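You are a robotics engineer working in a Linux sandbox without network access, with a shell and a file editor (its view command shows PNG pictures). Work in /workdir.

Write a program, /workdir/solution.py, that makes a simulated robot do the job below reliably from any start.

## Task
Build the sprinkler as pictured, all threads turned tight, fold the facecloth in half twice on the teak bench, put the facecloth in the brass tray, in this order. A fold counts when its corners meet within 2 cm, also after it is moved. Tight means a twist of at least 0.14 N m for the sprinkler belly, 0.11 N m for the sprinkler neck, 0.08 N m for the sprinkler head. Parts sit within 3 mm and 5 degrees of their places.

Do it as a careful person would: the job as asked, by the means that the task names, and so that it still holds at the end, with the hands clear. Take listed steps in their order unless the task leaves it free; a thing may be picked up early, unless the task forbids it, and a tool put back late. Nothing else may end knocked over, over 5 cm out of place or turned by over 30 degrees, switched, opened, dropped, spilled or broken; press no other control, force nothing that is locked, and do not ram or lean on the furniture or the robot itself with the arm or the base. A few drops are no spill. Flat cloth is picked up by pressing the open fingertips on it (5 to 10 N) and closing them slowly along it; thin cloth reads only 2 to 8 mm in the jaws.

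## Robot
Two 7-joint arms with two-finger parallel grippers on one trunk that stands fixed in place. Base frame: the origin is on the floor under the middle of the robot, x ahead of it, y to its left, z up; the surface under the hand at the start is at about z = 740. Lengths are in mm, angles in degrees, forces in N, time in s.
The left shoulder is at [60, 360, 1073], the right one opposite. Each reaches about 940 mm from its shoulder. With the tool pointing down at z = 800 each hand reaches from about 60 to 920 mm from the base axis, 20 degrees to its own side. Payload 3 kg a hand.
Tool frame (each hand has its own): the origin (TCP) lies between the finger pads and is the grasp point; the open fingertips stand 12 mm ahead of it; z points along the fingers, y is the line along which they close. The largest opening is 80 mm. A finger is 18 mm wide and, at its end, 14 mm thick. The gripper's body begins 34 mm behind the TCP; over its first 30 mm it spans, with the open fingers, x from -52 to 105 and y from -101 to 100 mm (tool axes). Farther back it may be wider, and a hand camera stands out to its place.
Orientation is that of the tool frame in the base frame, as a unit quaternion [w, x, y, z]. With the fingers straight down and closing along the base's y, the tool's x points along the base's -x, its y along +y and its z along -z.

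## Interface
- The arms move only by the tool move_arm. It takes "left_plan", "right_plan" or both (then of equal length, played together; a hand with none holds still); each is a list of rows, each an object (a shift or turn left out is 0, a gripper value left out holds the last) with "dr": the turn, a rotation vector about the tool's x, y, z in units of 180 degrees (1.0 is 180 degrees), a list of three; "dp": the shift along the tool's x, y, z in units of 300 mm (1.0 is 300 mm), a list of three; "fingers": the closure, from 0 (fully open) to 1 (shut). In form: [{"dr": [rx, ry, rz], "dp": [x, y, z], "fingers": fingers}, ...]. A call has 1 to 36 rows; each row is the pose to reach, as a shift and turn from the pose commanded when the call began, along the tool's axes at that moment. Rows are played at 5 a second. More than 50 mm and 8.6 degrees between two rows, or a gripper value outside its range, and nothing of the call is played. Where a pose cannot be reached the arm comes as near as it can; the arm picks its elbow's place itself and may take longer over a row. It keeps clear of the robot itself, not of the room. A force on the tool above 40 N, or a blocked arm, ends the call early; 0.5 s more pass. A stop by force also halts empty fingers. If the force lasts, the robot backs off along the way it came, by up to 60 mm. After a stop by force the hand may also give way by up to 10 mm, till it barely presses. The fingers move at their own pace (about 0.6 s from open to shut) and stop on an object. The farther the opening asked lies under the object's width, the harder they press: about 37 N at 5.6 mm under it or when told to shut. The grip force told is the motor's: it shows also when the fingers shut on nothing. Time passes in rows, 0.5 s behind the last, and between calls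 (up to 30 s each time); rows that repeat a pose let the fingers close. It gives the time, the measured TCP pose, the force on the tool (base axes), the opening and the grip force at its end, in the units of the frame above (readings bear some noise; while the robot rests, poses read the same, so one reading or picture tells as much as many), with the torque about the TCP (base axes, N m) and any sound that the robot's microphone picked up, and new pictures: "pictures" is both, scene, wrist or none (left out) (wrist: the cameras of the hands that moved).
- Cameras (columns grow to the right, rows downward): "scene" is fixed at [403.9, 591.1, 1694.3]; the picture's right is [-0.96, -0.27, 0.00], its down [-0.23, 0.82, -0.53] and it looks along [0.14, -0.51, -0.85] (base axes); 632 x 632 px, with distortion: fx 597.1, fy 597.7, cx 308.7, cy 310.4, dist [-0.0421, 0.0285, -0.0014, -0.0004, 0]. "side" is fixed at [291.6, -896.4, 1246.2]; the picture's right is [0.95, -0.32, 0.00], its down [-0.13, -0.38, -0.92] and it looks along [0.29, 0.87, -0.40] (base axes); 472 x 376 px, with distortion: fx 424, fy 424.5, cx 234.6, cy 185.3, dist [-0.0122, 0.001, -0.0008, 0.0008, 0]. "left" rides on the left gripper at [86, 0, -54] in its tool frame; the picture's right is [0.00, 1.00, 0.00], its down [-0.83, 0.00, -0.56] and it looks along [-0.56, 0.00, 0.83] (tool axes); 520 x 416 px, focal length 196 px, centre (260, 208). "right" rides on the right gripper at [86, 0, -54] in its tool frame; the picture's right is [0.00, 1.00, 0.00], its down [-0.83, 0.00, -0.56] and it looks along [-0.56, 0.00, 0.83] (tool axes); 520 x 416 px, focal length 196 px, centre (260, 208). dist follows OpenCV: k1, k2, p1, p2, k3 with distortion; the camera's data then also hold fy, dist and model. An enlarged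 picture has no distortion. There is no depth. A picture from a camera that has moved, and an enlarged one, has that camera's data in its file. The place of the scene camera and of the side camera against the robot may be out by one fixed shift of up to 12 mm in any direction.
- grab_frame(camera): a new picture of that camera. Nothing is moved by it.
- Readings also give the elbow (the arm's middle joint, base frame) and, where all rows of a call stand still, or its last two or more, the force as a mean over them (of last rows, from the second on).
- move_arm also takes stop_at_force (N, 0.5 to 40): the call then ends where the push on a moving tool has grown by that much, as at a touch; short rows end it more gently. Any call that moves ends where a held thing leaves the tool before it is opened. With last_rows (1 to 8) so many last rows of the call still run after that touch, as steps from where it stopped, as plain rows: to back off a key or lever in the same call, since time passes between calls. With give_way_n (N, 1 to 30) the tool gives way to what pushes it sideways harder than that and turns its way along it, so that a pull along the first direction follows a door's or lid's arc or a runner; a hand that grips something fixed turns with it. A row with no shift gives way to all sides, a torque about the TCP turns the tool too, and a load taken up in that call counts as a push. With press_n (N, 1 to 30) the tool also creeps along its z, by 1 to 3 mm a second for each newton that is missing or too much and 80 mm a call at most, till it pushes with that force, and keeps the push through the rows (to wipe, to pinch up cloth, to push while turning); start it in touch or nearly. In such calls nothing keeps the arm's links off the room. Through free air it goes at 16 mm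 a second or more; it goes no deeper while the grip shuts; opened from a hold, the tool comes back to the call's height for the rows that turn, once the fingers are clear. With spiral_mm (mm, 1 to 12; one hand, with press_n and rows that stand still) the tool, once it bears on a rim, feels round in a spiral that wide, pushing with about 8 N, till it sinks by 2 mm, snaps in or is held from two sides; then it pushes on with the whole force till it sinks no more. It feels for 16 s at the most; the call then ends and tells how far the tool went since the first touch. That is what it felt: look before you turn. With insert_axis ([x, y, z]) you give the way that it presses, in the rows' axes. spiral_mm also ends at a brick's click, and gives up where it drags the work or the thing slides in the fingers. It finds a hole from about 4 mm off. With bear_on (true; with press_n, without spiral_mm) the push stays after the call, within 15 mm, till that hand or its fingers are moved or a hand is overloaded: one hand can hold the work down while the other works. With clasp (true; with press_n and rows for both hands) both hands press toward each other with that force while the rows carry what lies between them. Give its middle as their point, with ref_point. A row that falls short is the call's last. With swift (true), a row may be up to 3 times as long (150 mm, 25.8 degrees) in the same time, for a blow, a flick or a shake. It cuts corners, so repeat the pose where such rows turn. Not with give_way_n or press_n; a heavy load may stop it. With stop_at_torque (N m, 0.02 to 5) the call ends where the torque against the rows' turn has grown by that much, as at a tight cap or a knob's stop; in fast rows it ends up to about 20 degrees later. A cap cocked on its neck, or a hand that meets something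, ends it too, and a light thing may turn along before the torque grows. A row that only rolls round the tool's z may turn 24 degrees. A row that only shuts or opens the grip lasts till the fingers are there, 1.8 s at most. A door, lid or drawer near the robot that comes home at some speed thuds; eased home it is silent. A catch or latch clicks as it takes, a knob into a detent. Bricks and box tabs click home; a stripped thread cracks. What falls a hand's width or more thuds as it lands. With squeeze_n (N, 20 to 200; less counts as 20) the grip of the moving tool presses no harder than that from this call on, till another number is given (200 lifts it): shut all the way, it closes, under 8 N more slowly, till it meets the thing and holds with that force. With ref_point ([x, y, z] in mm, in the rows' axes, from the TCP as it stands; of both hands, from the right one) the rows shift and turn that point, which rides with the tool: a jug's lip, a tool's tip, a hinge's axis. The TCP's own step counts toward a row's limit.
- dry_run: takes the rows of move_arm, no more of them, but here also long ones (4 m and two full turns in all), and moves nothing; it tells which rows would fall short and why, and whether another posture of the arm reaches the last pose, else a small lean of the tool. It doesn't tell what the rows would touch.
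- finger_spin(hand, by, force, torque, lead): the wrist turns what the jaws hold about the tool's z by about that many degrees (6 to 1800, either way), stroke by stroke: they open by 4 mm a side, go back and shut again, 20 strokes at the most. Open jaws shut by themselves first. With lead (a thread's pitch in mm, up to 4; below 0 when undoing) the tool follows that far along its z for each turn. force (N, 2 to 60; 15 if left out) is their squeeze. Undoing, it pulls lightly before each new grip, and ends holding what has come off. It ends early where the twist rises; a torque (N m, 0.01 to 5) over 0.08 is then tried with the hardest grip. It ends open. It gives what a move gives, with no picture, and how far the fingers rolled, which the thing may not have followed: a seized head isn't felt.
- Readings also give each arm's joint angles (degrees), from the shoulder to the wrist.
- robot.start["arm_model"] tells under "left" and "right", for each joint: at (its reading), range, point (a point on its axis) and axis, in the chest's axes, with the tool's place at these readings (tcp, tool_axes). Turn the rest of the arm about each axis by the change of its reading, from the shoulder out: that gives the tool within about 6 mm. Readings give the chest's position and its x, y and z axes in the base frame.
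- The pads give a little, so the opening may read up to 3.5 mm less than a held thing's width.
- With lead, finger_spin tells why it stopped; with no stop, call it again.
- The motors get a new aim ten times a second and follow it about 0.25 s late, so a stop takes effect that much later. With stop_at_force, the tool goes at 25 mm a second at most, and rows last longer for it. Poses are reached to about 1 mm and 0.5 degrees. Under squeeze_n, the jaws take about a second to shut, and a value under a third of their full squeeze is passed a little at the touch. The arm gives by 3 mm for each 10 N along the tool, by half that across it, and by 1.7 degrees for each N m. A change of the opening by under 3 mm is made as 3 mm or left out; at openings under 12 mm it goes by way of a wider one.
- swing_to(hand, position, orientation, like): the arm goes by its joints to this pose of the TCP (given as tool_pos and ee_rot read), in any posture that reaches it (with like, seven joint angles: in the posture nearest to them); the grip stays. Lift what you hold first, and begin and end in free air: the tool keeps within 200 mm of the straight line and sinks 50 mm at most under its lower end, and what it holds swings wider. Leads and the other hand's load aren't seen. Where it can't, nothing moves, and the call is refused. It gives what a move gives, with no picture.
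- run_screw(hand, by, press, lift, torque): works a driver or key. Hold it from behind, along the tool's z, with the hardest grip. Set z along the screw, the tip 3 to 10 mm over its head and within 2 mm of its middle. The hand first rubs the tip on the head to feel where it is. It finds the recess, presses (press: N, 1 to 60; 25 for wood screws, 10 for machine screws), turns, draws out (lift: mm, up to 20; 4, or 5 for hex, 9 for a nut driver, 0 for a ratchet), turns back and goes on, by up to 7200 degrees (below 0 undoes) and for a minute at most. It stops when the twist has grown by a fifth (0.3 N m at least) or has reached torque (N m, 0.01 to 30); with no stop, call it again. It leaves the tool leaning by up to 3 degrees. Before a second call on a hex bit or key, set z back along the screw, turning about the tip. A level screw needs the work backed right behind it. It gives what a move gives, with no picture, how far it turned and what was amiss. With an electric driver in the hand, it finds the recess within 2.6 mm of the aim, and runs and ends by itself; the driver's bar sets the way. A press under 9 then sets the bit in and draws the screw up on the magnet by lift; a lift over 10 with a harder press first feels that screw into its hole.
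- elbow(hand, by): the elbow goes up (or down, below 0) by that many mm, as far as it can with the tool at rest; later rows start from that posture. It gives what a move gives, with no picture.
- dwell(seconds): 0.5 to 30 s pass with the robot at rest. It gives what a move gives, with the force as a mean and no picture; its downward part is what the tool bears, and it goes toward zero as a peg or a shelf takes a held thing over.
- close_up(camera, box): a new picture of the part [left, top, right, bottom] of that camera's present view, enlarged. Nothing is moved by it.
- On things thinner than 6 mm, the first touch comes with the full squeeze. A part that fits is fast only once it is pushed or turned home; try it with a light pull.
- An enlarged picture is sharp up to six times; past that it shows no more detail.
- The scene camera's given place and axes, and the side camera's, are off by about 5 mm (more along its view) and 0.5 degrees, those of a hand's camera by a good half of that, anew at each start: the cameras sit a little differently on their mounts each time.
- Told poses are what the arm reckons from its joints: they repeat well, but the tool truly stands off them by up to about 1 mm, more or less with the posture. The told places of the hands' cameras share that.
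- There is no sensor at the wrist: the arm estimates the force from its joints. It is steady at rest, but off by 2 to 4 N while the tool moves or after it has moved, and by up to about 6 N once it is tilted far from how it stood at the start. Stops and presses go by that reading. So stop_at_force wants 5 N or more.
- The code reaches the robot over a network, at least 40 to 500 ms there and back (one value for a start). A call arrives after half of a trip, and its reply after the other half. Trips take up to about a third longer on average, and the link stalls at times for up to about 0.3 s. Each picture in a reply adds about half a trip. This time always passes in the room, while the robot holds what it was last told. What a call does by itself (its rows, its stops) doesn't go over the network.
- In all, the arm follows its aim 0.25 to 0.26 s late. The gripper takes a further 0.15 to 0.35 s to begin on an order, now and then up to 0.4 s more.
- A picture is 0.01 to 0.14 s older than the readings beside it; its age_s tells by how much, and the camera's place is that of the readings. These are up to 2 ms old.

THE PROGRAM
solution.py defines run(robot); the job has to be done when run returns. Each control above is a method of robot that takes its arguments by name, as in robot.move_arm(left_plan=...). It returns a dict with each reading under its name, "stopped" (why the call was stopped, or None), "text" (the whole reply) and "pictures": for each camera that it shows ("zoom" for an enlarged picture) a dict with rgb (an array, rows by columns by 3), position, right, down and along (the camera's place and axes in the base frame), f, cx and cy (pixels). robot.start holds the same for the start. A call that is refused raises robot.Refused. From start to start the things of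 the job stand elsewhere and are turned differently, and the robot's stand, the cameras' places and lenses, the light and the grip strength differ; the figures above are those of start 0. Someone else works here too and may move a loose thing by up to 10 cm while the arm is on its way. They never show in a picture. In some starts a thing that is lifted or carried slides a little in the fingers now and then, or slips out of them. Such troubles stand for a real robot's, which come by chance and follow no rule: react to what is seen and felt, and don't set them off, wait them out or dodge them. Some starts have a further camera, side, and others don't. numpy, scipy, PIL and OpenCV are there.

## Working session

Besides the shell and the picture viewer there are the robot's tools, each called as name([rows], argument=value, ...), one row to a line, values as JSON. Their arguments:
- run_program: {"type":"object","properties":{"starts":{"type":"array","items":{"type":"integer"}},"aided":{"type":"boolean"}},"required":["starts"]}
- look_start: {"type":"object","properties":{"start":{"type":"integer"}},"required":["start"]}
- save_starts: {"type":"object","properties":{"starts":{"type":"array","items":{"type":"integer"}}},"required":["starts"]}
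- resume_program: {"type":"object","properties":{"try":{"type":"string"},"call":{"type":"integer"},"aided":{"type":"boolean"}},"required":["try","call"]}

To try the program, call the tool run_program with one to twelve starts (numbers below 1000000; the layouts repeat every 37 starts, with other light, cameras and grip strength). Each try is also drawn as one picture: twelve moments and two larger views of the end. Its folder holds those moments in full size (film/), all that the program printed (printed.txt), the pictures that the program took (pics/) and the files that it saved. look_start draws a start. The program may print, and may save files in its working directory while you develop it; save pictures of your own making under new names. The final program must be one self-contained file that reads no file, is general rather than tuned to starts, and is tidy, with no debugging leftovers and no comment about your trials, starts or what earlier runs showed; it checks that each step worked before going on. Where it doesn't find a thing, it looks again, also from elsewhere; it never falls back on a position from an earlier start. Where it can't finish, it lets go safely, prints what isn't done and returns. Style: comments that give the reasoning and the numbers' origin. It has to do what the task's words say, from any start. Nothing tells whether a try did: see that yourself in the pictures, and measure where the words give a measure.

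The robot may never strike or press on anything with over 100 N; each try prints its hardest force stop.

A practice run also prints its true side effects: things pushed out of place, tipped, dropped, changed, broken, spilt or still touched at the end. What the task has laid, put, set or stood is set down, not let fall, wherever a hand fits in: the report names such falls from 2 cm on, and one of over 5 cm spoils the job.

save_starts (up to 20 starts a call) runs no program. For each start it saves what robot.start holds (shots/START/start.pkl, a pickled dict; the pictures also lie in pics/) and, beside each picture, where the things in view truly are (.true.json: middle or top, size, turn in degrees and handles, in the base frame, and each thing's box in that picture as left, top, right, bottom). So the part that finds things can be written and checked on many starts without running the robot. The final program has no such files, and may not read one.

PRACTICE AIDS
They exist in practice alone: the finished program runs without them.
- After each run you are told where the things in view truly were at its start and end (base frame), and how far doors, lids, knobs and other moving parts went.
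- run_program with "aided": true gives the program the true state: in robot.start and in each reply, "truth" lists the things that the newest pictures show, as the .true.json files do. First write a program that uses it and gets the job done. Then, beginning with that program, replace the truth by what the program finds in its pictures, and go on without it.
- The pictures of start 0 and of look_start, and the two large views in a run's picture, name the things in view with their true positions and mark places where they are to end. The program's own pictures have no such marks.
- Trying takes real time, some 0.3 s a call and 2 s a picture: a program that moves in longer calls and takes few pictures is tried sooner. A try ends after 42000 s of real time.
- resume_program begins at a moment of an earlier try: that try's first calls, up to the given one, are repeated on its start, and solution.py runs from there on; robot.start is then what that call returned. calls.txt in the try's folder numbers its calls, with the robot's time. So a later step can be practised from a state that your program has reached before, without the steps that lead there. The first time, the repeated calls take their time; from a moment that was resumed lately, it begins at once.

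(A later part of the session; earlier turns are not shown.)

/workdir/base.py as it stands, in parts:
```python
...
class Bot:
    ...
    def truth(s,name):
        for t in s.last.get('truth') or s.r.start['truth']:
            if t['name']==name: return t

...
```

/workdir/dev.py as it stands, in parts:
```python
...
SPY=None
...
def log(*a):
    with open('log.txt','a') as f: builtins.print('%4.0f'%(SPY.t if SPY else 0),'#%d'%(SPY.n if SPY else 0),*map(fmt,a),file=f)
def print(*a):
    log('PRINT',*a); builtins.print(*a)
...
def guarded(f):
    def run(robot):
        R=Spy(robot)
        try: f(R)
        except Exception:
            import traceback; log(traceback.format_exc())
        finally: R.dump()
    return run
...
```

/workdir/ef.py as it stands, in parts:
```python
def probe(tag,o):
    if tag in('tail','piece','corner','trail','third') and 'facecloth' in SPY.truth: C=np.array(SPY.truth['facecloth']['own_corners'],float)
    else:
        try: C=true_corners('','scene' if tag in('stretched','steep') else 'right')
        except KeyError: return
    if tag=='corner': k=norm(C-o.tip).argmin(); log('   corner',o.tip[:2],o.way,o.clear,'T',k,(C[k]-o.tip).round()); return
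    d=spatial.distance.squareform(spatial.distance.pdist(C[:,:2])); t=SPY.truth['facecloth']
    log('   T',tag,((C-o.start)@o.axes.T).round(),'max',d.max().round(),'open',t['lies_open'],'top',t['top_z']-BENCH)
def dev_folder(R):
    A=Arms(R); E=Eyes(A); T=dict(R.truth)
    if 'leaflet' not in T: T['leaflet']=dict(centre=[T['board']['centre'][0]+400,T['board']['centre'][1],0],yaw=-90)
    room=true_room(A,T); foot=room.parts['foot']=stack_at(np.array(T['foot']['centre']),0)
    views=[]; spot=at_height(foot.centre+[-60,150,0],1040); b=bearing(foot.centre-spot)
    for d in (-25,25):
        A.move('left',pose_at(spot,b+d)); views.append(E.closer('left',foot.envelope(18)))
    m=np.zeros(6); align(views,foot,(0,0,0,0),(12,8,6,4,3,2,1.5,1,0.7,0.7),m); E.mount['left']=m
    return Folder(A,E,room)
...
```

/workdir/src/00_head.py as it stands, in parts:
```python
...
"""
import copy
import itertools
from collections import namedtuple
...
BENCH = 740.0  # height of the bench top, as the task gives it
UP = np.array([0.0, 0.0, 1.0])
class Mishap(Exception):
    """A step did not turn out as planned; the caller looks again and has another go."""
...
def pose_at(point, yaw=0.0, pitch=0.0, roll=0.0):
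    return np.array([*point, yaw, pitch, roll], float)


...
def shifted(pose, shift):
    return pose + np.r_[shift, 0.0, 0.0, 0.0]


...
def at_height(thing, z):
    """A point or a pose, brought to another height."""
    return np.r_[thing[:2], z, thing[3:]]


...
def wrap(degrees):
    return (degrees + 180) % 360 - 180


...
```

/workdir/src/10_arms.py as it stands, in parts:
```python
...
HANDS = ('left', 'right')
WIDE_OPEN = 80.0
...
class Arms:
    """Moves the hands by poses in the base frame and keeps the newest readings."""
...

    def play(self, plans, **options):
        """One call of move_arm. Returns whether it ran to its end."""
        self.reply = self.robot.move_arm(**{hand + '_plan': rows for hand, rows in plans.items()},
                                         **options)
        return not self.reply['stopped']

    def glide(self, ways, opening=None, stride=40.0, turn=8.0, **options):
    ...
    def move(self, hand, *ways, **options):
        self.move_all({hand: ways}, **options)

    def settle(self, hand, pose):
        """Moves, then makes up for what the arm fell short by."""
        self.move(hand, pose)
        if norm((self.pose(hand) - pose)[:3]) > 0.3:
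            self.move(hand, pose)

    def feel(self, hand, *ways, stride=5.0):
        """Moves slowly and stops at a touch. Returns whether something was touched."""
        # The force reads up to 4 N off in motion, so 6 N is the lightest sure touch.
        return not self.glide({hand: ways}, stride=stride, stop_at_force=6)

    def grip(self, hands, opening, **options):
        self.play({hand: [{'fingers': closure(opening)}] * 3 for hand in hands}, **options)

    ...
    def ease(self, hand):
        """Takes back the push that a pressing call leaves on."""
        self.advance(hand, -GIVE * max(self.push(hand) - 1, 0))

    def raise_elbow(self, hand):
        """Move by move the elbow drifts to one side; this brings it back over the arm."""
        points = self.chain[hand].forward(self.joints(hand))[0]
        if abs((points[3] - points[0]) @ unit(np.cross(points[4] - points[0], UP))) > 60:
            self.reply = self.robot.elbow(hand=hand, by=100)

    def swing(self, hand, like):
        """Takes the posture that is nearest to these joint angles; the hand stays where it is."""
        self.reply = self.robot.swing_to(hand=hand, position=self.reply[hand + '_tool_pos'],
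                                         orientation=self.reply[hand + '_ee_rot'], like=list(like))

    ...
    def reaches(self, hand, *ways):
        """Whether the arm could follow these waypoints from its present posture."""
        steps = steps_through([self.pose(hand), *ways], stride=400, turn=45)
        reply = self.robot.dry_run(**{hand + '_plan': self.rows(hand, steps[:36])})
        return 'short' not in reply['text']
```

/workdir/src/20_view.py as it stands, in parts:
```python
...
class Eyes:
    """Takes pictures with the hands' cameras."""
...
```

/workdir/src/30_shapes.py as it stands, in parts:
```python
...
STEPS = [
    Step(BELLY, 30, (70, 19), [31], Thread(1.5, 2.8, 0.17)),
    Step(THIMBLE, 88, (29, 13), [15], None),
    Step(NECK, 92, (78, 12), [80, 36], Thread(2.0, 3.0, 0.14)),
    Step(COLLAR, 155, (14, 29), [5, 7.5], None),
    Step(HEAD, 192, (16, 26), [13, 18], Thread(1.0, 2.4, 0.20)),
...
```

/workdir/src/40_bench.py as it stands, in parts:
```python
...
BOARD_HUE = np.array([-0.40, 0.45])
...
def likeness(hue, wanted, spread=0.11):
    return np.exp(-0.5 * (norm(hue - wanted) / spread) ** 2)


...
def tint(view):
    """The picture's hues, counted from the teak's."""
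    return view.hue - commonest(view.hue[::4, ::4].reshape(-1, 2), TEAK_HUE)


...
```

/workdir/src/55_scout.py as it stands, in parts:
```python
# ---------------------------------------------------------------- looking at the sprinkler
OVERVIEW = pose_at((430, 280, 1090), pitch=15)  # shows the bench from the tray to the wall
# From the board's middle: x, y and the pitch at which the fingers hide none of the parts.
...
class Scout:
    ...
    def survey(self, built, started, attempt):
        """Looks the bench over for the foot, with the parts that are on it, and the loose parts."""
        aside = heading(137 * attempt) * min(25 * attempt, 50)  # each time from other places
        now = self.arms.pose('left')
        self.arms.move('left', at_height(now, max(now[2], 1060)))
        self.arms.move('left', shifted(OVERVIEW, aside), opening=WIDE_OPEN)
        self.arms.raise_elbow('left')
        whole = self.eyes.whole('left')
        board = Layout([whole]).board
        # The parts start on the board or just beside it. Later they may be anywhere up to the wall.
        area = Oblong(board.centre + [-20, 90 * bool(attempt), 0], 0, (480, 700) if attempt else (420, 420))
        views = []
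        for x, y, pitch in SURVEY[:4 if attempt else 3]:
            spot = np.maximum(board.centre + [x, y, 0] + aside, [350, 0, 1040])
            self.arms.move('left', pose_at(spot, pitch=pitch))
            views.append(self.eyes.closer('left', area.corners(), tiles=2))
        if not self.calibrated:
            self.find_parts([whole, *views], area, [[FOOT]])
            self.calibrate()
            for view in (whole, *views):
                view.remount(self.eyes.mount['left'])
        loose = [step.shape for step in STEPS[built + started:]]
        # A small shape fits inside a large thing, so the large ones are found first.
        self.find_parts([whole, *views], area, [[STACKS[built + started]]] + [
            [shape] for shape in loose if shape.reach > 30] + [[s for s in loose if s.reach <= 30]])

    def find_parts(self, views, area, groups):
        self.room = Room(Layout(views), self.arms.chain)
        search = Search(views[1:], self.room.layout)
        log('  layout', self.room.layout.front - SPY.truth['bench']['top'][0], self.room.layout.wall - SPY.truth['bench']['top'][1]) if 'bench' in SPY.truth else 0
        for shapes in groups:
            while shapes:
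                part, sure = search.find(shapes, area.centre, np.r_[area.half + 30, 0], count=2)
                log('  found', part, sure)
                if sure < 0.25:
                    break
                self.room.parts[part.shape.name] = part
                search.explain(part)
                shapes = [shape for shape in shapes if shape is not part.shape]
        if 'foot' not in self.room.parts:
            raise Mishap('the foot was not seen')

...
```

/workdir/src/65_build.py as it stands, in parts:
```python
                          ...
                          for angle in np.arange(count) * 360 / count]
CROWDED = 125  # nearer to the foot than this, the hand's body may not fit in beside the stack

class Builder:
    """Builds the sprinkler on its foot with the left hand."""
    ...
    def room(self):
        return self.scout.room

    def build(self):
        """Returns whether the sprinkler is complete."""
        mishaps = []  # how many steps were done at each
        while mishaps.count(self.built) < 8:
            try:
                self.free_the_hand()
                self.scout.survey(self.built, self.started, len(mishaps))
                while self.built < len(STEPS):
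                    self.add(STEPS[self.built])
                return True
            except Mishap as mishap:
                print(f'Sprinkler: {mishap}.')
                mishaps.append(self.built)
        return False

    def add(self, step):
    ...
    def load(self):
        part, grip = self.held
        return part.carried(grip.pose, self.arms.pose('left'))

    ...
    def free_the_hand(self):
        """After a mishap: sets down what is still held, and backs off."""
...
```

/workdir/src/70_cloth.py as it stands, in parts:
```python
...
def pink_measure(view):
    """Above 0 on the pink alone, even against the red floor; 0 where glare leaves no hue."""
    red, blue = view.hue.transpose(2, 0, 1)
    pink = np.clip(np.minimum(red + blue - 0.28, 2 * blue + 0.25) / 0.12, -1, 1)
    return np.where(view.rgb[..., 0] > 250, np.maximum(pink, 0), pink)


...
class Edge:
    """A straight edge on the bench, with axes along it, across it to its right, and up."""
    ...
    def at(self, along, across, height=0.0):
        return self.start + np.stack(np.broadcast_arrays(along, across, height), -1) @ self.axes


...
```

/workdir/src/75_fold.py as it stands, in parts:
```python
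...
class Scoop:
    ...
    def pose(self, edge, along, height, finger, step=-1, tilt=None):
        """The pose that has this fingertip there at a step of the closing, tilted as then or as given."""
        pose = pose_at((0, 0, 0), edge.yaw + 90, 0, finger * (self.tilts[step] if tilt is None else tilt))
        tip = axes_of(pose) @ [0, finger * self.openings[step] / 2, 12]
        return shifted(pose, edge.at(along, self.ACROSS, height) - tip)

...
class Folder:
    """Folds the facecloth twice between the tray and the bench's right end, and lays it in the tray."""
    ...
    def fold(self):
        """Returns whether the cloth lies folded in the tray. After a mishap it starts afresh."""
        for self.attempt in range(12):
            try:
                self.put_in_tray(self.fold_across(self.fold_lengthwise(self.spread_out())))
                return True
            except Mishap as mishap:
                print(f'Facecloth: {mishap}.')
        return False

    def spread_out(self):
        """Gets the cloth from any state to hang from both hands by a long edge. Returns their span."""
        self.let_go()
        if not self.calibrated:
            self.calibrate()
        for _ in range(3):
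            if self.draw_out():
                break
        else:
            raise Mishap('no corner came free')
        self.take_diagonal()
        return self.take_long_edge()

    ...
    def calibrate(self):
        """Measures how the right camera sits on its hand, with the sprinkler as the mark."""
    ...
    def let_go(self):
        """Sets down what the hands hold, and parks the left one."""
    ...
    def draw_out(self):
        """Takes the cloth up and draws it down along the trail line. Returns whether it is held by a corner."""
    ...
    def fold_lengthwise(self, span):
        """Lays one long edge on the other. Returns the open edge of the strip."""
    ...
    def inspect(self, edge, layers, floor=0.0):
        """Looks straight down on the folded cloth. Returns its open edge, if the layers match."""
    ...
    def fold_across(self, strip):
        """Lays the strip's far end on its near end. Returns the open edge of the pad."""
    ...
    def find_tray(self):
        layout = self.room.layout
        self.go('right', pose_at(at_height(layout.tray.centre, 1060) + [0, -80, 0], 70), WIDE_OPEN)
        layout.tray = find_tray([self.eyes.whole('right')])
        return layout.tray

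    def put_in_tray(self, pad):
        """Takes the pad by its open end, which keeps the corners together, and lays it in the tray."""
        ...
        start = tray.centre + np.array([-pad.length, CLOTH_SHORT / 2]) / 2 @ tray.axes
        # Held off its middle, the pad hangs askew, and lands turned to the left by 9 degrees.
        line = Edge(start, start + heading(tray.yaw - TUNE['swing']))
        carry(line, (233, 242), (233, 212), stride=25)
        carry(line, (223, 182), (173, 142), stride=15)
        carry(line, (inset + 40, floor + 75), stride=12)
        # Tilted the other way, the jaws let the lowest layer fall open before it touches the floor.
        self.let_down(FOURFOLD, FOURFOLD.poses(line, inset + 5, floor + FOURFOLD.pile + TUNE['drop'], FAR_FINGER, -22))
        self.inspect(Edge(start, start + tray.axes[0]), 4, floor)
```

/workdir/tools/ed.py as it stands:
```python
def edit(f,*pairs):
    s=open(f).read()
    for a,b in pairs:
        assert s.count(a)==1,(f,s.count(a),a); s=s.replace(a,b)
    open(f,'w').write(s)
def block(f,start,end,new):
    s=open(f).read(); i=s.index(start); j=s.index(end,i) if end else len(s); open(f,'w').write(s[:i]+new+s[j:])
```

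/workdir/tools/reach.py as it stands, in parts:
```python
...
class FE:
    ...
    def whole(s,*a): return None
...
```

```bash
cd /workdir && cat src/60_plan.py src/40_bench.py src/20_view.py
```

```text
# ---------------------------------------------------------------- planning grips
Grip = namedtuple('Grip', 'pose width opening')
JAW_PLAY = (14.0, 7.0)  # how much wider than a part the jaws come down round it: wished for, least
MARGINS = (12.0, 5.0, 1.5)  # gaps to other things, likewise


def hover_over(part, pose):
    """Where the hand stops for a last look before a grip, and where it turns in along its fingers."""
    depth = ((pose[:3] - part.surface()) @ axes_of(pose)[:, 2]).max()
    hover = backed(pose, max(depth + 25, 45))
    return shifted(hover, UP * 30), hover


def approach(arms, room, part, grip):
    """The left arm's stance at a grip, or None if it cannot get there."""
    lookout, hover = hover_over(part, grip.pose)
    route = room.route(stance(arms, 'left'), lookout, WIDE_OPEN)
    end = route and room.trace(route.end, [hover, grip.pose], room.obstacles())
    return end if end and arms.reaches('left', *route.ways, hover, grip.pose) else None


def top_grip(part, step, yaw):
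    height, width = step.top_grip
    return Grip(pose_at(part.at(height), yaw), width, width + JAW_PLAY[0])


def plan_top_grip(arms, room, part, step):
    """The grip that takes an upright part from straight above, or None."""
    points = room.obstacles(part.shape.name)
    yaws = arm_heading('left', part.centre) + np.arange(UNWOUND, WOUND_UP, 7)
    for margin in MARGINS:
        for yaw in sorted(yaws, key=lambda yaw: abs(yaw - arms.pose('left')[3])):
            grip = top_grip(part, step, yaw)
            if (room.lets_in('left', grip.pose, grip.opening, points, margin)
                    and approach(arms, room, part, grip)):
                return grip
    return None


def clearance(part, pose, opening):
    """How far the hand is over the level that the part would rest on."""
    bottom = part.centre[2] - part.shape.centre_height(part.axis)
    return block_corners(pose, opening)[:, 2].min() - bottom


def grips(part, heights, yaws, pitches):
    """The side grips that neither the part nor the ground is in the way of, each with a cost.

    The part may be a little aside of the pads' middle, or ahead of it, toward the tips.
    """
    surface = part.surface()
    for height, yaw, pitch, aside, ahead in itertools.product(
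            heights, yaws, pitches, (-6, 0, 6), (0, 4, 7, 9)):
        pose = pose_at(part.at(height), yaw, pitch)
        pose[:3] -= axes_of(pose) @ [aside, 0, ahead]
        x, y, z = ((surface - pose[:3]) @ axes_of(pose)).T
        width = 2 * np.abs(y[(np.abs(x) < 10) & (np.abs(z) < 13)]).max(initial=0)
        grip = Grip(pose, width, width + JAW_PLAY[0])
        room_below = clearance(part, pose, grip.opening)
        if (grip.opening <= WIDE_OPEN and room_below > 1 and in_reach('left', pose)
                and block_gap(pose, grip.opening, surface) > 1.5):
            yield grip, 0.3 * abs(aside) + 0.06 * ahead ** 2 - min(room_below, 5)


def cheapest_first(entries):
    return [entry[1:] for entry in sorted(entries, key=lambda entry: entry[0])]


def tippings(part, step):
    """Side grips, each with the pitch that tips the part toward upright; the most useful first.

    The hand's body allows 75 to 100 degrees of pitch just over the bench. A part let go within
    15 degrees of upright rocks onto its bottom; one that is tipped too far for that is laid on
    its side first, and one that stands on its head is at least tipped till it topples.
    """
    goals = [(0, 0), (8, 4), (15, 10)]  # tilt and cost
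    goals += [(76, 28), (85, 30), (92, 34), (100, 40)] * int(part.tilt > 105)
    goals += [(112, 48), (125, 56)] * int(part.tilt > 165)
    on_end = min(part.tilt, 180 - part.tilt) < 8
    yaws = np.arange(-180, 120, 25) if on_end else bearing(part.axis) + np.arange(-360, 361, 180)
    found = []
    for grip, cost in grips(part, step.side_grips, yaws, range(-44, 66, 4)):
        yaw, pitch = grip.pose[3:5]
        for goal, more in goals:
            then = pitch + np.sign(part.axis @ heading(yaw)) * (goal - part.tilt)
            tipped = np.r_[grip.pose[:4], then, 0]
            if goal < part.tilt and -60 <= then <= 70:
                room_below = clearance(part.carried(grip.pose, tipped), tipped, grip.opening)
                if room_below > 1.5:
                    more += 0.05 * max(abs(pitch), abs(then)) - min(room_below, 5)
                    found.append((cost + more, grip, then))
    return cheapest_first(found)


def carryings(part):
    """Grips from any side that just carry a hemmed-in part; those square to its axis first."""
    yaws = wrap(bearing(part.axis) + np.arange(0, 360, 15))
    return cheapest_first(
        (cost + 0.1 * abs(grip.pose[4]) + 0.5 * grip.width, grip, grip.pose[4])
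        for grip, cost in grips(part, [part.shape.height / 2], yaws, range(-42, 57, 7)))


def open_spots(room, part):
    """Level places to set a part down at, the most open first."""
    layout = room.layout
    spots = Chart((layout.front + 90, layout.board.centre[1] - 100),
                  (layout.board.centre[0] + 160, layout.wall - 170), 35).points(BENCH).reshape(-1, 3)
    spots = spots[(np.abs(layout.board.outside(spots)) > part.shape.reach + 20)
                  & (layout.tray.outside(spots) > 60)]
    spots[:, 2] = layout.floor(spots)
    taken = np.array([other.centre for other in room.others(part.shape.name)])
    free = norm((spots[:, None] - taken)[..., :2]).min(1)
    stretch = np.abs(norm(spots - SHOULDER['left']) - 560)  # at 560 mm the wrist is freest
    merit = np.minimum(free, 190) - 0.3 * stretch + 0.3 * np.minimum(spots[:, 0] - layout.front, 200)
    return spots[free > 100][np.argsort(-merit[free > 100])]


def plan_set_down(room, start, part, grip, pitch):
    """A pose at this pitch that sets the part in the hand down in the open, or None."""
    points = room.obstacles(part.shape.name)
    # The wrist pitches best across the arm, and a lying part with its top to the left is the
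    # easiest to stand up.
    turns = [-90, 90, -60, 60, -120, 0]
    axis = part.carried(grip.pose, pose_at(grip.pose[:3], 0, pitch)).axis
    if axis[2] < 0.5:
        turns.sort(key=lambda turn: abs(wrap(bearing(axis) + turn - 90)))
    tries = 0
    for spot, turn in itertools.product(open_spots(room, part)[:24:2], turns):
        pose = pose_at(spot, arm_heading('left', spot) + turn, pitch)
        carried = part.carried(grip.pose, pose)
        pose[:3] += spot + UP * part.shape.centre_height(carried.axis) - carried.centre
        if room.lets_in('left', pose, grip.opening, points, MARGINS[0]):
            route = room.route(start, shifted(pose, UP * 20), grip.width, part)
            if route and room.trace(route.end, [pose, backed(pose, 55)], points):
                return pose
            tries += 1
            if tries > 10:
                break
    return None


def plan_move(arms, room, part, choices):
    """The first of these grips and pitches that there is room for, with a pose to set down from."""
    points = room.obstacles(part.shape.name)
    failed = []
    for play, (grip, pitch) in itertools.product(JAW_PLAY, choices):
        grip = grip._replace(opening=grip.width + play)
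        # Where the arm cannot make a grip, it cannot make one a few degrees from it either.
        angles = np.r_[grip.pose[3:5], pitch]
        if (any(np.abs(angles - other).max() < 7 for other in failed)
                or not room.lets_in('left', grip.pose, grip.opening, points, MARGINS[-1])):
            continue
        start = approach(arms, room, part, grip)
        place = plan_set_down(room, start, part, grip, pitch) if start else None
        if place is not None:
            return grip, place
        failed.append(angles)
    return None


# ---------------------------------------------------------------- the bench and what stands on it
# Hues as log(red / green) and log(blue / green). The teak's own is measured in each picture,
# and the others count from it, which takes out the colour of the light.
TEAK_HUE = np.array([0.29, -0.44])
BOARD_HUE = np.array([-0.40, 0.45])
PAPER_HUE = np.array([-0.26, 0.35])
BOARD_TOP, TRAY_FLOOR, TRAY_RIM = BENCH + 10, BENCH + 4, BENCH + 18
BOARD_SIZE, TRAY_SIZE = (300, 220), (280, 210)
BENCH_LENGTH = 1295.0
LEAFLET_WIDTH = 420.0
LEAFLET_SECTION = np.array([(0, 0), (134, 265), (193, 0)], float)  # depth and height of the easel


def likeness(hue, wanted, spread=0.11):
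    return np.exp(-0.5 * (norm(hue - wanted) / spread) ** 2)


def commonest(hues, guess):
    """The peak of these hues that lies nearest to a guess."""
    for reach in (0.2, 0.12, 0.08):
        near = hues[norm(hues - guess) < reach]
        guess = np.median(near, axis=0) if len(near) > 50 else guess
    return guess


def tint(view):
    """The picture's hues, counted from the teak's."""
    return view.hue - commonest(view.hue[::4, ::4].reshape(-1, 2), TEAK_HUE)


class Oblong:
    """A level rectangle."""

    def __init__(self, centre, yaw, size):
        self.centre, self.yaw, self.half = np.array(centre, float), yaw, np.array(size) / 2
        self.axes = np.array([heading(yaw), heading(yaw + 90)])

    def local(self, points):
        return (points - self.centre) @ self.axes.T

    def outside(self, points):
        """How far points lie outside, seen from above; below 0 they are inside."""
        return (np.abs(self.local(points)) - self.half).max(-1)

    def corners(self, margin=0.0):
        signs = np.array([(-1, -1), (1, -1), (1, 1), (-1, 1)])
        return self.centre + signs * (self.half + margin) @ self.axes

    def rim(self, z):
        corners = self.corners()
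        points = np.linspace(corners, np.roll(corners, 1, axis=0), 50).reshape(-1, 3)
        return points * [1, 1, 0] + z * UP


class Chart:
    """A level grid; rows run along x and columns along y."""

    def __init__(self, low, high, step):
        self.step = step
        self.x, self.y = (np.arange(low[k], high[k], step) for k in (0, 1))

    def points(self, z):
        return np.stack(np.broadcast_arrays(self.x[:, None], self.y, z), -1)

    def draw(self, views, measure, z):
        """A measure of the pictures, as the mean over those that show each cell; else 0."""
        total, count = 0.0, 0.0
        for view in views:
            pixels = view.project(self.points(z))
            shown = view.shows(pixels)
            total = total + shown * sample(np.float32(measure(view)), pixels)
            count = count + shown
        return np.float32(total / np.maximum(count, 1))

    def find_oblong(self, views, measure, size, z, yaws):
        """Where the measure is high inside such a rectangle and low round it; and how clearly."""
        drawn = self.draw(views, measure, z)
        reach = self.step * int(np.hypot(*size) / 2 / self.step + 8)
        around = Chart([-reach] * 2, [reach + 1] * 2, self.step).points(0.0)
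        best = (None, -1.0)
        for yaw in yaws:
            outside = Oblong((0, 0, 0), yaw, size).outside(around)
            kernel = np.float32(-outside * np.exp(-0.5 * (outside / 6) ** 2))
            score = cv2.filter2D(drawn, -1, kernel / np.abs(kernel).sum(),
                                 borderType=cv2.BORDER_CONSTANT)
            i, j = np.unravel_index(score.argmax(), score.shape)
            if score[i, j] > best[1]:
                best = (Oblong((self.x[i], self.y[j], z), yaw, size), score[i, j])
        return best


def find_outline(name, views, measure, size, z, beyond=150.0, least=0.3):
    """Finds a rectangular thing anywhere before the robot: first roughly, then to 1.5 mm."""
    rough, _ = Chart((beyond, -500), (1000, 700), 5.0).find_oblong(
        views, measure, size, z, np.arange(-36, 37, 3))
    reach = max(size) / 2 + 70
    fine, clear = Chart(rough.centre - reach, rough.centre + reach, 1.5).find_oblong(
        views, measure, size, z, rough.yaw + np.arange(-3, 3.1, 0.75))
    if clear < least:
        raise Mishap(f'the {name} was not seen')
    return fine


def teak_measure(view):
    return likeness(tint(view), 0)


def find_tray(views):
    def measure(view):
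        # The brass shows yellow or, where it mirrors a lamp, white; but never bluish and dim.
        hue = tint(view)
        return 1 - 2 * np.maximum(likeness(hue, 0), likeness(hue, BOARD_HUE))
    return find_outline('tray', views, measure, TRAY_SIZE, TRAY_RIM - 4)


class Layout:
    """Where the bench ends, and where the board, the tray and the leaflet are."""

    def __init__(self, views):
        def showing(hue):
            return lambda view: likeness(tint(view), hue) - teak_measure(view)

        self.board = find_outline('board', views, showing(BOARD_HUE),
                                  np.array(BOARD_SIZE) - 6, BOARD_TOP)  # less its bare edge
        self.board.half += 3
        self.tray = find_tray(views)
        # The leaflet leans back, so only the strip along its foot lies where the chart puts it.
        self.leaflet = find_outline('leaflet', views, showing(PAPER_HUE), (30, LEAFLET_WIDTH),
                                    BENCH + 5, beyond=self.board.centre[0] + 160, least=0.15)
        # The bench stands square to the robot, with a wall at its left end.
        chart = Chart((150, self.board.centre[1] - 400), (800, self.board.centre[1] + 700), 2.0)
        teak = chart.draw(views, lambda view: 2 * teak_measure(view) - 1, BENCH)
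        rise = ndimage.gaussian_filter1d(teak.mean(1), 2, order=1)
        self.front = chart.x[(rise * (chart.x < self.board.centre[0] - 120)).argmax()]
        fall = ndimage.gaussian_filter1d(teak[chart.x > self.front].mean(0), 3, order=1)
        self.wall = chart.y[(fall * (chart.y > self.board.centre[1] + 200)).argmin()]

    def floor(self, points):
        """The height of the surface under these points."""
        return np.select([self.tray.outside(points) < 0, self.board.outside(points) < 0],
                         [TRAY_RIM, BOARD_TOP], BENCH)

    def solids(self):
        """Points along the edges of the board and the tray, and all over the leaflet."""
        depth, height = np.vstack([np.linspace(a, b, 16) for a, b in
                                   zip(LEAFLET_SECTION, LEAFLET_SECTION[1:])]).T[..., None]
        front = at_height(self.leaflet.centre, BENCH) - self.leaflet.half[0] * self.leaflet.axes[0]
        section = front + depth * self.leaflet.axes[0] + height * UP
        along = np.linspace(-1, 1, 24)[:, None, None] * (LEAFLET_WIDTH / 2 + 8) * self.leaflet.axes[1]
        return np.vstack([self.board.rim(BOARD_TOP), self.tray.rim(TRAY_RIM),
                          (section + along).reshape(-1, 3)])


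# ---------------------------------------------------------------- pictures
# The hands' cameras as the task gives them: place and axes in the tool frame, size and lens.
CAMERA_PLACE = np.array([86.0, 0.0, -54.0])
CAMERA_AXES = np.array([[0, 1, 0], [-0.8267, 0, -0.5626], [-0.5626, 0, 0.8267]]).T
CAMERA_SIZE = np.array([520.0, 416.0])
CAMERA_F = 196.0


def hand_blocks(opening):
    """The hand as boxes in the tool frame, each by its lowest and its highest corner.

    Finger tips and body are the task's figures; the rest was measured from pictures.
    """
    blocks = [((-33, -101, -100), (33, 101, -34)),  # body
              ((-52, -45, -100), (98, 45, -45)), ((0, -45, -100), (105, 45, -57)),  # the camera
              ((-86, -24, -158), (0, 24, -105))]  # the handle on the wrist
    for side in (-1, 1):
        for wide, thick, back, front in ((9, 14, -12, 12), (11, 27, -34, -10)):
            y = sorted((side * opening / 2, side * (opening / 2 + thick)))
            blocks.append(((-wide, y[0], back), (wide, y[1], front)))
    return np.array(blocks, float)


def sample(image, pixels):
    """The image at fractional pixels, given in an array of any shape."""
    flat = pixels.reshape(-1, 2).astype(np.float32)
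    rows = -(-len(flat) // 4096)  # cv2.remap takes no side over 32767
    grid = np.resize(flat, (rows, min(len(flat), 4096), 2))
    values = cv2.remap(image, grid, None, cv2.INTER_LINEAR, borderMode=cv2.BORDER_REPLICATE)
    depth = image.shape[2:]
    return values.reshape(-1, *depth)[:len(flat)].reshape(pixels.shape[:-1] + depth)


class View:
    """A picture of a hand's camera with its geometry. Pixel centres lie on whole numbers."""

    def __init__(self, picture, mount, opening):
        self.rgb = picture['rgb']
        self.told_place = np.array(picture['position'], float)
        self.told_axes = np.array([picture['right'], picture['down'], picture['along']], float).T
        self.f = picture['f']
        self.centre = np.array([picture['cx'], picture['cy']]) - 0.5
        self.remount(mount)
        smooth = cv2.GaussianBlur(self.rgb.astype(np.float32), (0, 0), 0.9)
        # Brightness counts less than hue for edges: polished metal is full of highlights.
        self.lab = cv2.cvtColor(smooth / 255, cv2.COLOR_RGB2Lab) * np.float32([0.7, 1, 1])
        # Ratios of the channels do not change with the light's strength; 8 tames dark grain.
        red, green, blue = np.log(smooth + 8).transpose(2, 0, 1)
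        self.hue = np.dstack([red - green, blue - green])
        self.light = green
        self.free = self.past_the_hand(opening)

    def past_the_hand(self, opening):
        """1 where the picture shows the room and 0 where the hand's own fingers or body are."""
        free = np.ones(self.rgb.shape[:2], np.uint8)
        blocks = hand_blocks(opening) + np.array([-2.5, 2.5])[:, None]
        for block in np.delete(blocks, [1, 2, 3], axis=0):
            local = (np.array(list(itertools.product(*block.T))) - CAMERA_PLACE) @ CAMERA_AXES
            pixels = self.centre + self.f * local[:, :2] / np.maximum(local[:, 2:], 5.0)
            cv2.fillConvexPoly(free, cv2.convexHull(pixels.astype(np.int32)), 0)
        free[[0, -1]] = free[:, [0, -1]] = 0
        return free

    def remount(self, mount):
        """Corrects the told pose by a shift (mm) and a turn (radians) in the camera's axes."""
        self.place = self.told_place + self.told_axes @ mount[:3]
        self.axes = self.told_axes @ Rotation.from_rotvec(mount[3:]).as_matrix()

    def project(self, points):
        local = (points - self.place) @ self.axes
        return self.centre + self.f * local[..., :2] / np.maximum(local[..., 2:], 1.0)

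    def rays(self, pixels):
        flat = (pixels - self.centre) / self.f
        return unit(flat @ self.axes[:, :2].T + self.axes[:, 2])

    def on_level(self, pixels, z):
        rays = self.rays(pixels)
        return self.place + rays * (z - self.place[2]) / np.minimum(rays[..., 2:], -1e-3)

    def shows(self, pixels):
        return sample(self.free, pixels) > 0

    def scale(self, point):
        """Pixels to the mm at that point."""
        return self.f / ((point - self.place) @ self.axes[:, 2])


class Eyes:
    """Takes pictures with the hands' cameras."""

    def __init__(self, arms):
        self.arms = arms
        self.mount = {hand: np.zeros(6) for hand in HANDS}

    def whole(self, hand):
        picture = self.arms.robot.grab_frame(camera=hand)['pictures'][hand]
        return View(picture, self.mount[hand], self.arms.width(hand))

    def closer(self, hand, points, tiles=1):
        """An enlarged picture that holds these points, put together from tiles by tiles."""
        pose = self.arms.pose(hand)
        local = ((points - pose[:3]) @ axes_of(pose) - CAMERA_PLACE) @ CAMERA_AXES
        pixels = CAMERA_SIZE / 2 + CAMERA_F * local[:, :2] / np.maximum(local[:, 2:], 1.0)
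        # Past six times a picture shows no more. Sizes of 10 by 8 keep the tiles on whole pixels.
        share = np.clip((np.ptp(pixels, axis=0) / CAMERA_SIZE).max(), 1 / 6, 1)
        tile = np.array([10, 8]) * min(np.ceil(share * 52 / tiles), 52 // tiles)
        corner = (pixels.min(0) + pixels.max(0) - tile * tiles) / 2
        corner = np.clip(corner, 0, CAMERA_SIZE - tile * tiles).round()
        pictures = [[self.arms.robot.close_up(
            camera=hand, box=[*map(float, corner + tile * (i, j)), *map(float, corner + tile * (i + 1, j + 1))]
        )['pictures']['zoom'] for i in range(tiles)] for j in range(tiles)]
        rgb = np.vstack([np.hstack([picture['rgb'] for picture in row]) for row in pictures])
        return View({**pictures[0][0], 'rgb': rgb}, self.mount[hand], self.arms.width(hand))
```

```bash
cd /workdir && python3 - <<'E'
exec(open('tools/ed.py').read())
edit('src/10_arms.py',
('''    def play(self, plans, **options):
        """One call of move_arm. Returns whether it ran to its end."""
        self.reply = self.robot.move_arm(**{hand + '_plan': rows for hand, rows in plans.items()},
                                         **options)
        return not self.reply['stopped']
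''','''    def ask(self, control, **arguments):
        """Calls one of the robot's controls. A refusal has moved nothing, and counts as a mishap."""
        try:
            return getattr(self.robot, control)(**arguments)
        except self.robot.Refused as refusal:
            raise Mishap(f'{control} was refused ({refusal})') from None

    def play(self, plans, **options):
        """One call of move_arm. Returns whether it ran to its end."""
        self.reply = self.ask('move_arm', **{hand + '_plan': rows for hand, rows in plans.items()}, **options)
        return not self.reply['stopped']
'''),
("self.reply = self.robot.elbow(hand=hand, by=100)","self.reply = self.ask('elbow', hand=hand, by=100)"),
('''        self.reply = self.robot.swing_to(hand=hand, position=self.reply[hand + '_tool_pos'],
                                         orientation=self.reply[hand + '_ee_rot'], like=list(like))''',
'''        self.reply = self.ask('swing_to', hand=hand, position=self.reply[hand + '_tool_pos'],
                              orientation=self.reply[hand + '_ee_rot'], like=list(like))'''),
("reply = self.robot.dry_run(**{","reply = self.ask('dry_run', **{"),
('''    def settle(self, hand, pose):''','''    def rise(self, hand, z):
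        """Lifts a hand straight up, unless it is that high already."""
        if self.pose(hand)[2] < z:
            self.move(hand, at_height(self.pose(hand), z))

    def settle(self, hand, pose):'''))
edit('src/55_scout.py',
('''        now = self.arms.pose('left')
        self.arms.move('left', at_height(now, max(now[2], 1060)))
''','''        self.arms.rise('left', OVER_ALL)
'''),
("OVERVIEW = pose_at(","OVER_ALL = 1060.0  # a height at which the hand is clear of the finished sprinkler and the leaflet\nOVERVIEW = pose_at("),
("        log('  layout', self.room.layout.front - SPY.truth['bench']['top'][0], self.room.layout.wall - SPY.truth['bench']['top'][1]) if 'bench' in SPY.truth else 0\n","        log('  layout', self.room.layout.front, self.room.layout.wall)\n"))
edit('src/65_build.py',
('''                self.free_the_hand()
                self.scout.survey(self.built, self.started, len(mishaps))
                while self.built < len(STEPS):
                    self.add(STEPS[self.built])
                return True
''','''                self.free_the_hand()
                self.arms.rise('right', OVER_ALL)
                self.arms.move('right', STAND_ASIDE)
                self.scout.survey(self.built, self.started, len(mishaps))
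                while self.built < len(STEPS):
                    self.add(STEPS[self.built])
                self.arms.rise('left', OVER_ALL)
                return True
'''),
("CROWDED = 125","STAND_ASIDE = pose_at((450, -450, OVER_ALL))  # where the right hand waits\nCROWDED = 125"))
edit('src/40_bench.py',
('''        hue = tint(view)
        return 1 - 2 * np.maximum(likeness(hue, 0), likeness(hue, BOARD_HUE))
''','''        # The cloth is as wide as the tray is long, so it must count neither way.
        hue = tint(view)
        return (1 - 2 * np.maximum(likeness(hue, 0), likeness(hue, BOARD_HUE))) * (pink_measure(view) <= 0)
'''))
edit('src/75_fold.py',
('''            self.calibrate()
        for _ in range(3):
            if self.draw_out():''','''            self.calibrate()
        self.find_tray()
        for _ in range(3):
            if self.draw_out():'''),
('''        layout.tray = find_tray([self.eyes.whole('right')])
''','''        layout.tray = find_tray([self.eyes.whole('right')])
        probe('tray', layout.tray)
'''),
("        self.inspect(Edge(start, start + tray.axes[0]), 4, floor)","        return self.inspect(Edge(start, start + tray.axes[0]), 4, floor)"),
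('''                self.put_in_tray(self.fold_across(self.fold_lengthwise(self.spread_out())))
''','''                probe('done', (self, self.put_in_tray(self.fold_across(self.fold_lengthwise(self.spread_out())))))
'''))
edit('ef.py',("def probe(tag,o):\n","""def probe(tag,o):
    if tag=='tray':
        t=SPY.truth.get('tray')
        if t: log('   tray err',(o.centre-t['centre'])[:2],wrap(2*(o.yaw-t['yaw']-90))/2)
        return
    if tag=='done': log('DONE'); return after(*o)
"""),("def dev_folder(R):","def after(F,pad): pass\ndef dev_folder(R):"))
open('src/90_run.py','w').write('''

# ---------------------------------------------------------------- the job
def leave_off(arms, let_go):
    """Ends with nothing in the hands and with the hands clear, as far as the arms can still move."""
    for _ in range(3):
        try:
            return let_go()
        except Mishap as mishap:
            print(f'Letting go: {mishap}.')
    for hand in HANDS:  # the plain way: down till what is held bears on something, open, and up
        with contextlib.suppress(Mishap):
            if arms.reply[hand + '_finger_force'] > 5:
                arms.feel(hand, at_height(arms.pose(hand), BENCH + 25))
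                arms.grip([hand], WIDE_OPEN)
            arms.rise(hand, OVER_ALL)


def run(robot):
    arms = Arms(robot)
    eyes = Eyes(arms)
    builder = Builder(arms, eyes)
    if not builder.build():
        # The steps have to be taken in their order, so the cloth stays as it lies.
        leave_off(arms, builder.free_the_hand)
        missing = ', '.join(step.shape.name for step in STEPS[builder.built:])
        print(f'Not done: the sprinkler (it lacks: {missing}), folding the facecloth, putting it in the tray.')
        return
    folder = Folder(arms, eyes, builder.room)
    folded = folder.fold()
    leave_off(arms, folder.let_go)
    print('Done.' if folded else 'The sprinkler is built. Not done: folding the facecloth, putting it in the tray.')
''')
edit('src/00_head.py',("import copy\n","import contextlib\nimport copy\n"))
open('e20.py','w').write('''run=guarded(run)
def after(F,pad):
    A=F.arms; p=pose_at(pad.at(13,13,60),pad.yaw+90)
    A.move('right',p,opening=0); A.feel('right',at_height(p,BENCH+30),stride=2); A.grip(['right'],0,press_n=6); log('  pat z',A.pose('right')[2]-BENCH)
    A.ease('right'); A.move('right',shifted(A.pose('right'),UP*40),stride=10); F.inspect(pad,4,4)
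''')
E
grep -n "self.fits\|\.fits" src/*.py; ls runs/048_start25 | head; grep -n "finger_force" runs/048_start25/calls.txt | head -2; python3 - <<'E'
import pickle
s,m=pickle.load(open('/workdir/runs/048_start25/moves.pkl','rb'))
print([(n,r['right_grip_width'],r['right_finger_force']) for n,name,kw,r in m[10:40]])
E
```

```text
src/45_search.py:100:        self.fits = [self.refine(guess) for guess in [*guesses, *known]]
src/45_search.py:101:        best = max(self.fits, key=lambda fit: fit[1])
src/45_search.py:104:            self.fits += fits
src/55_scout.py:108:        log('  study', part, sure, 'turned', max([f[1] for f in search.fits if f[0].axis @ part.axis < 0.9] + [0]))
calls.txt
film
film.png
log.txt
moves.pkl
pics
printed.txt
shots.pkl
solution.py
[(16, 79.9, 0.0), (17, 79.9, 0.0), (19, 50.2, 0.1), (20, 50.2, 0.2), (21, 50.2, 0.1), (22, 4.3, 34.6), (23, 4.0, 34.9), (24, 4.0, 35.1), (25, 4.0, 34.9), (26, 4.0, 34.5), (27, 4.0, 35.2), (29, 4.0, 34.6), (31, 4.0, 35.0), (32, 4.0, 35.2), (33, 4.0, 34.9), (34, 4.0, 34.8), (35, 4.0, 35.0), (36, 4.0, 35.1), (37, 4.0, 35.2), (38, 47.9, 0.1), (39, 47.9, 0.0), (40, 79.9, 0.0), (43, 79.9, 0.0), (45, 49.8, 0.1), (46, 49.8, 0.1), (47, 49.8, 0.2), (48, 6.3, 18.4), (49, 4.3, 34.8), (50, 4.3, 35.4), (51, 4.3, 35.1)]
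```

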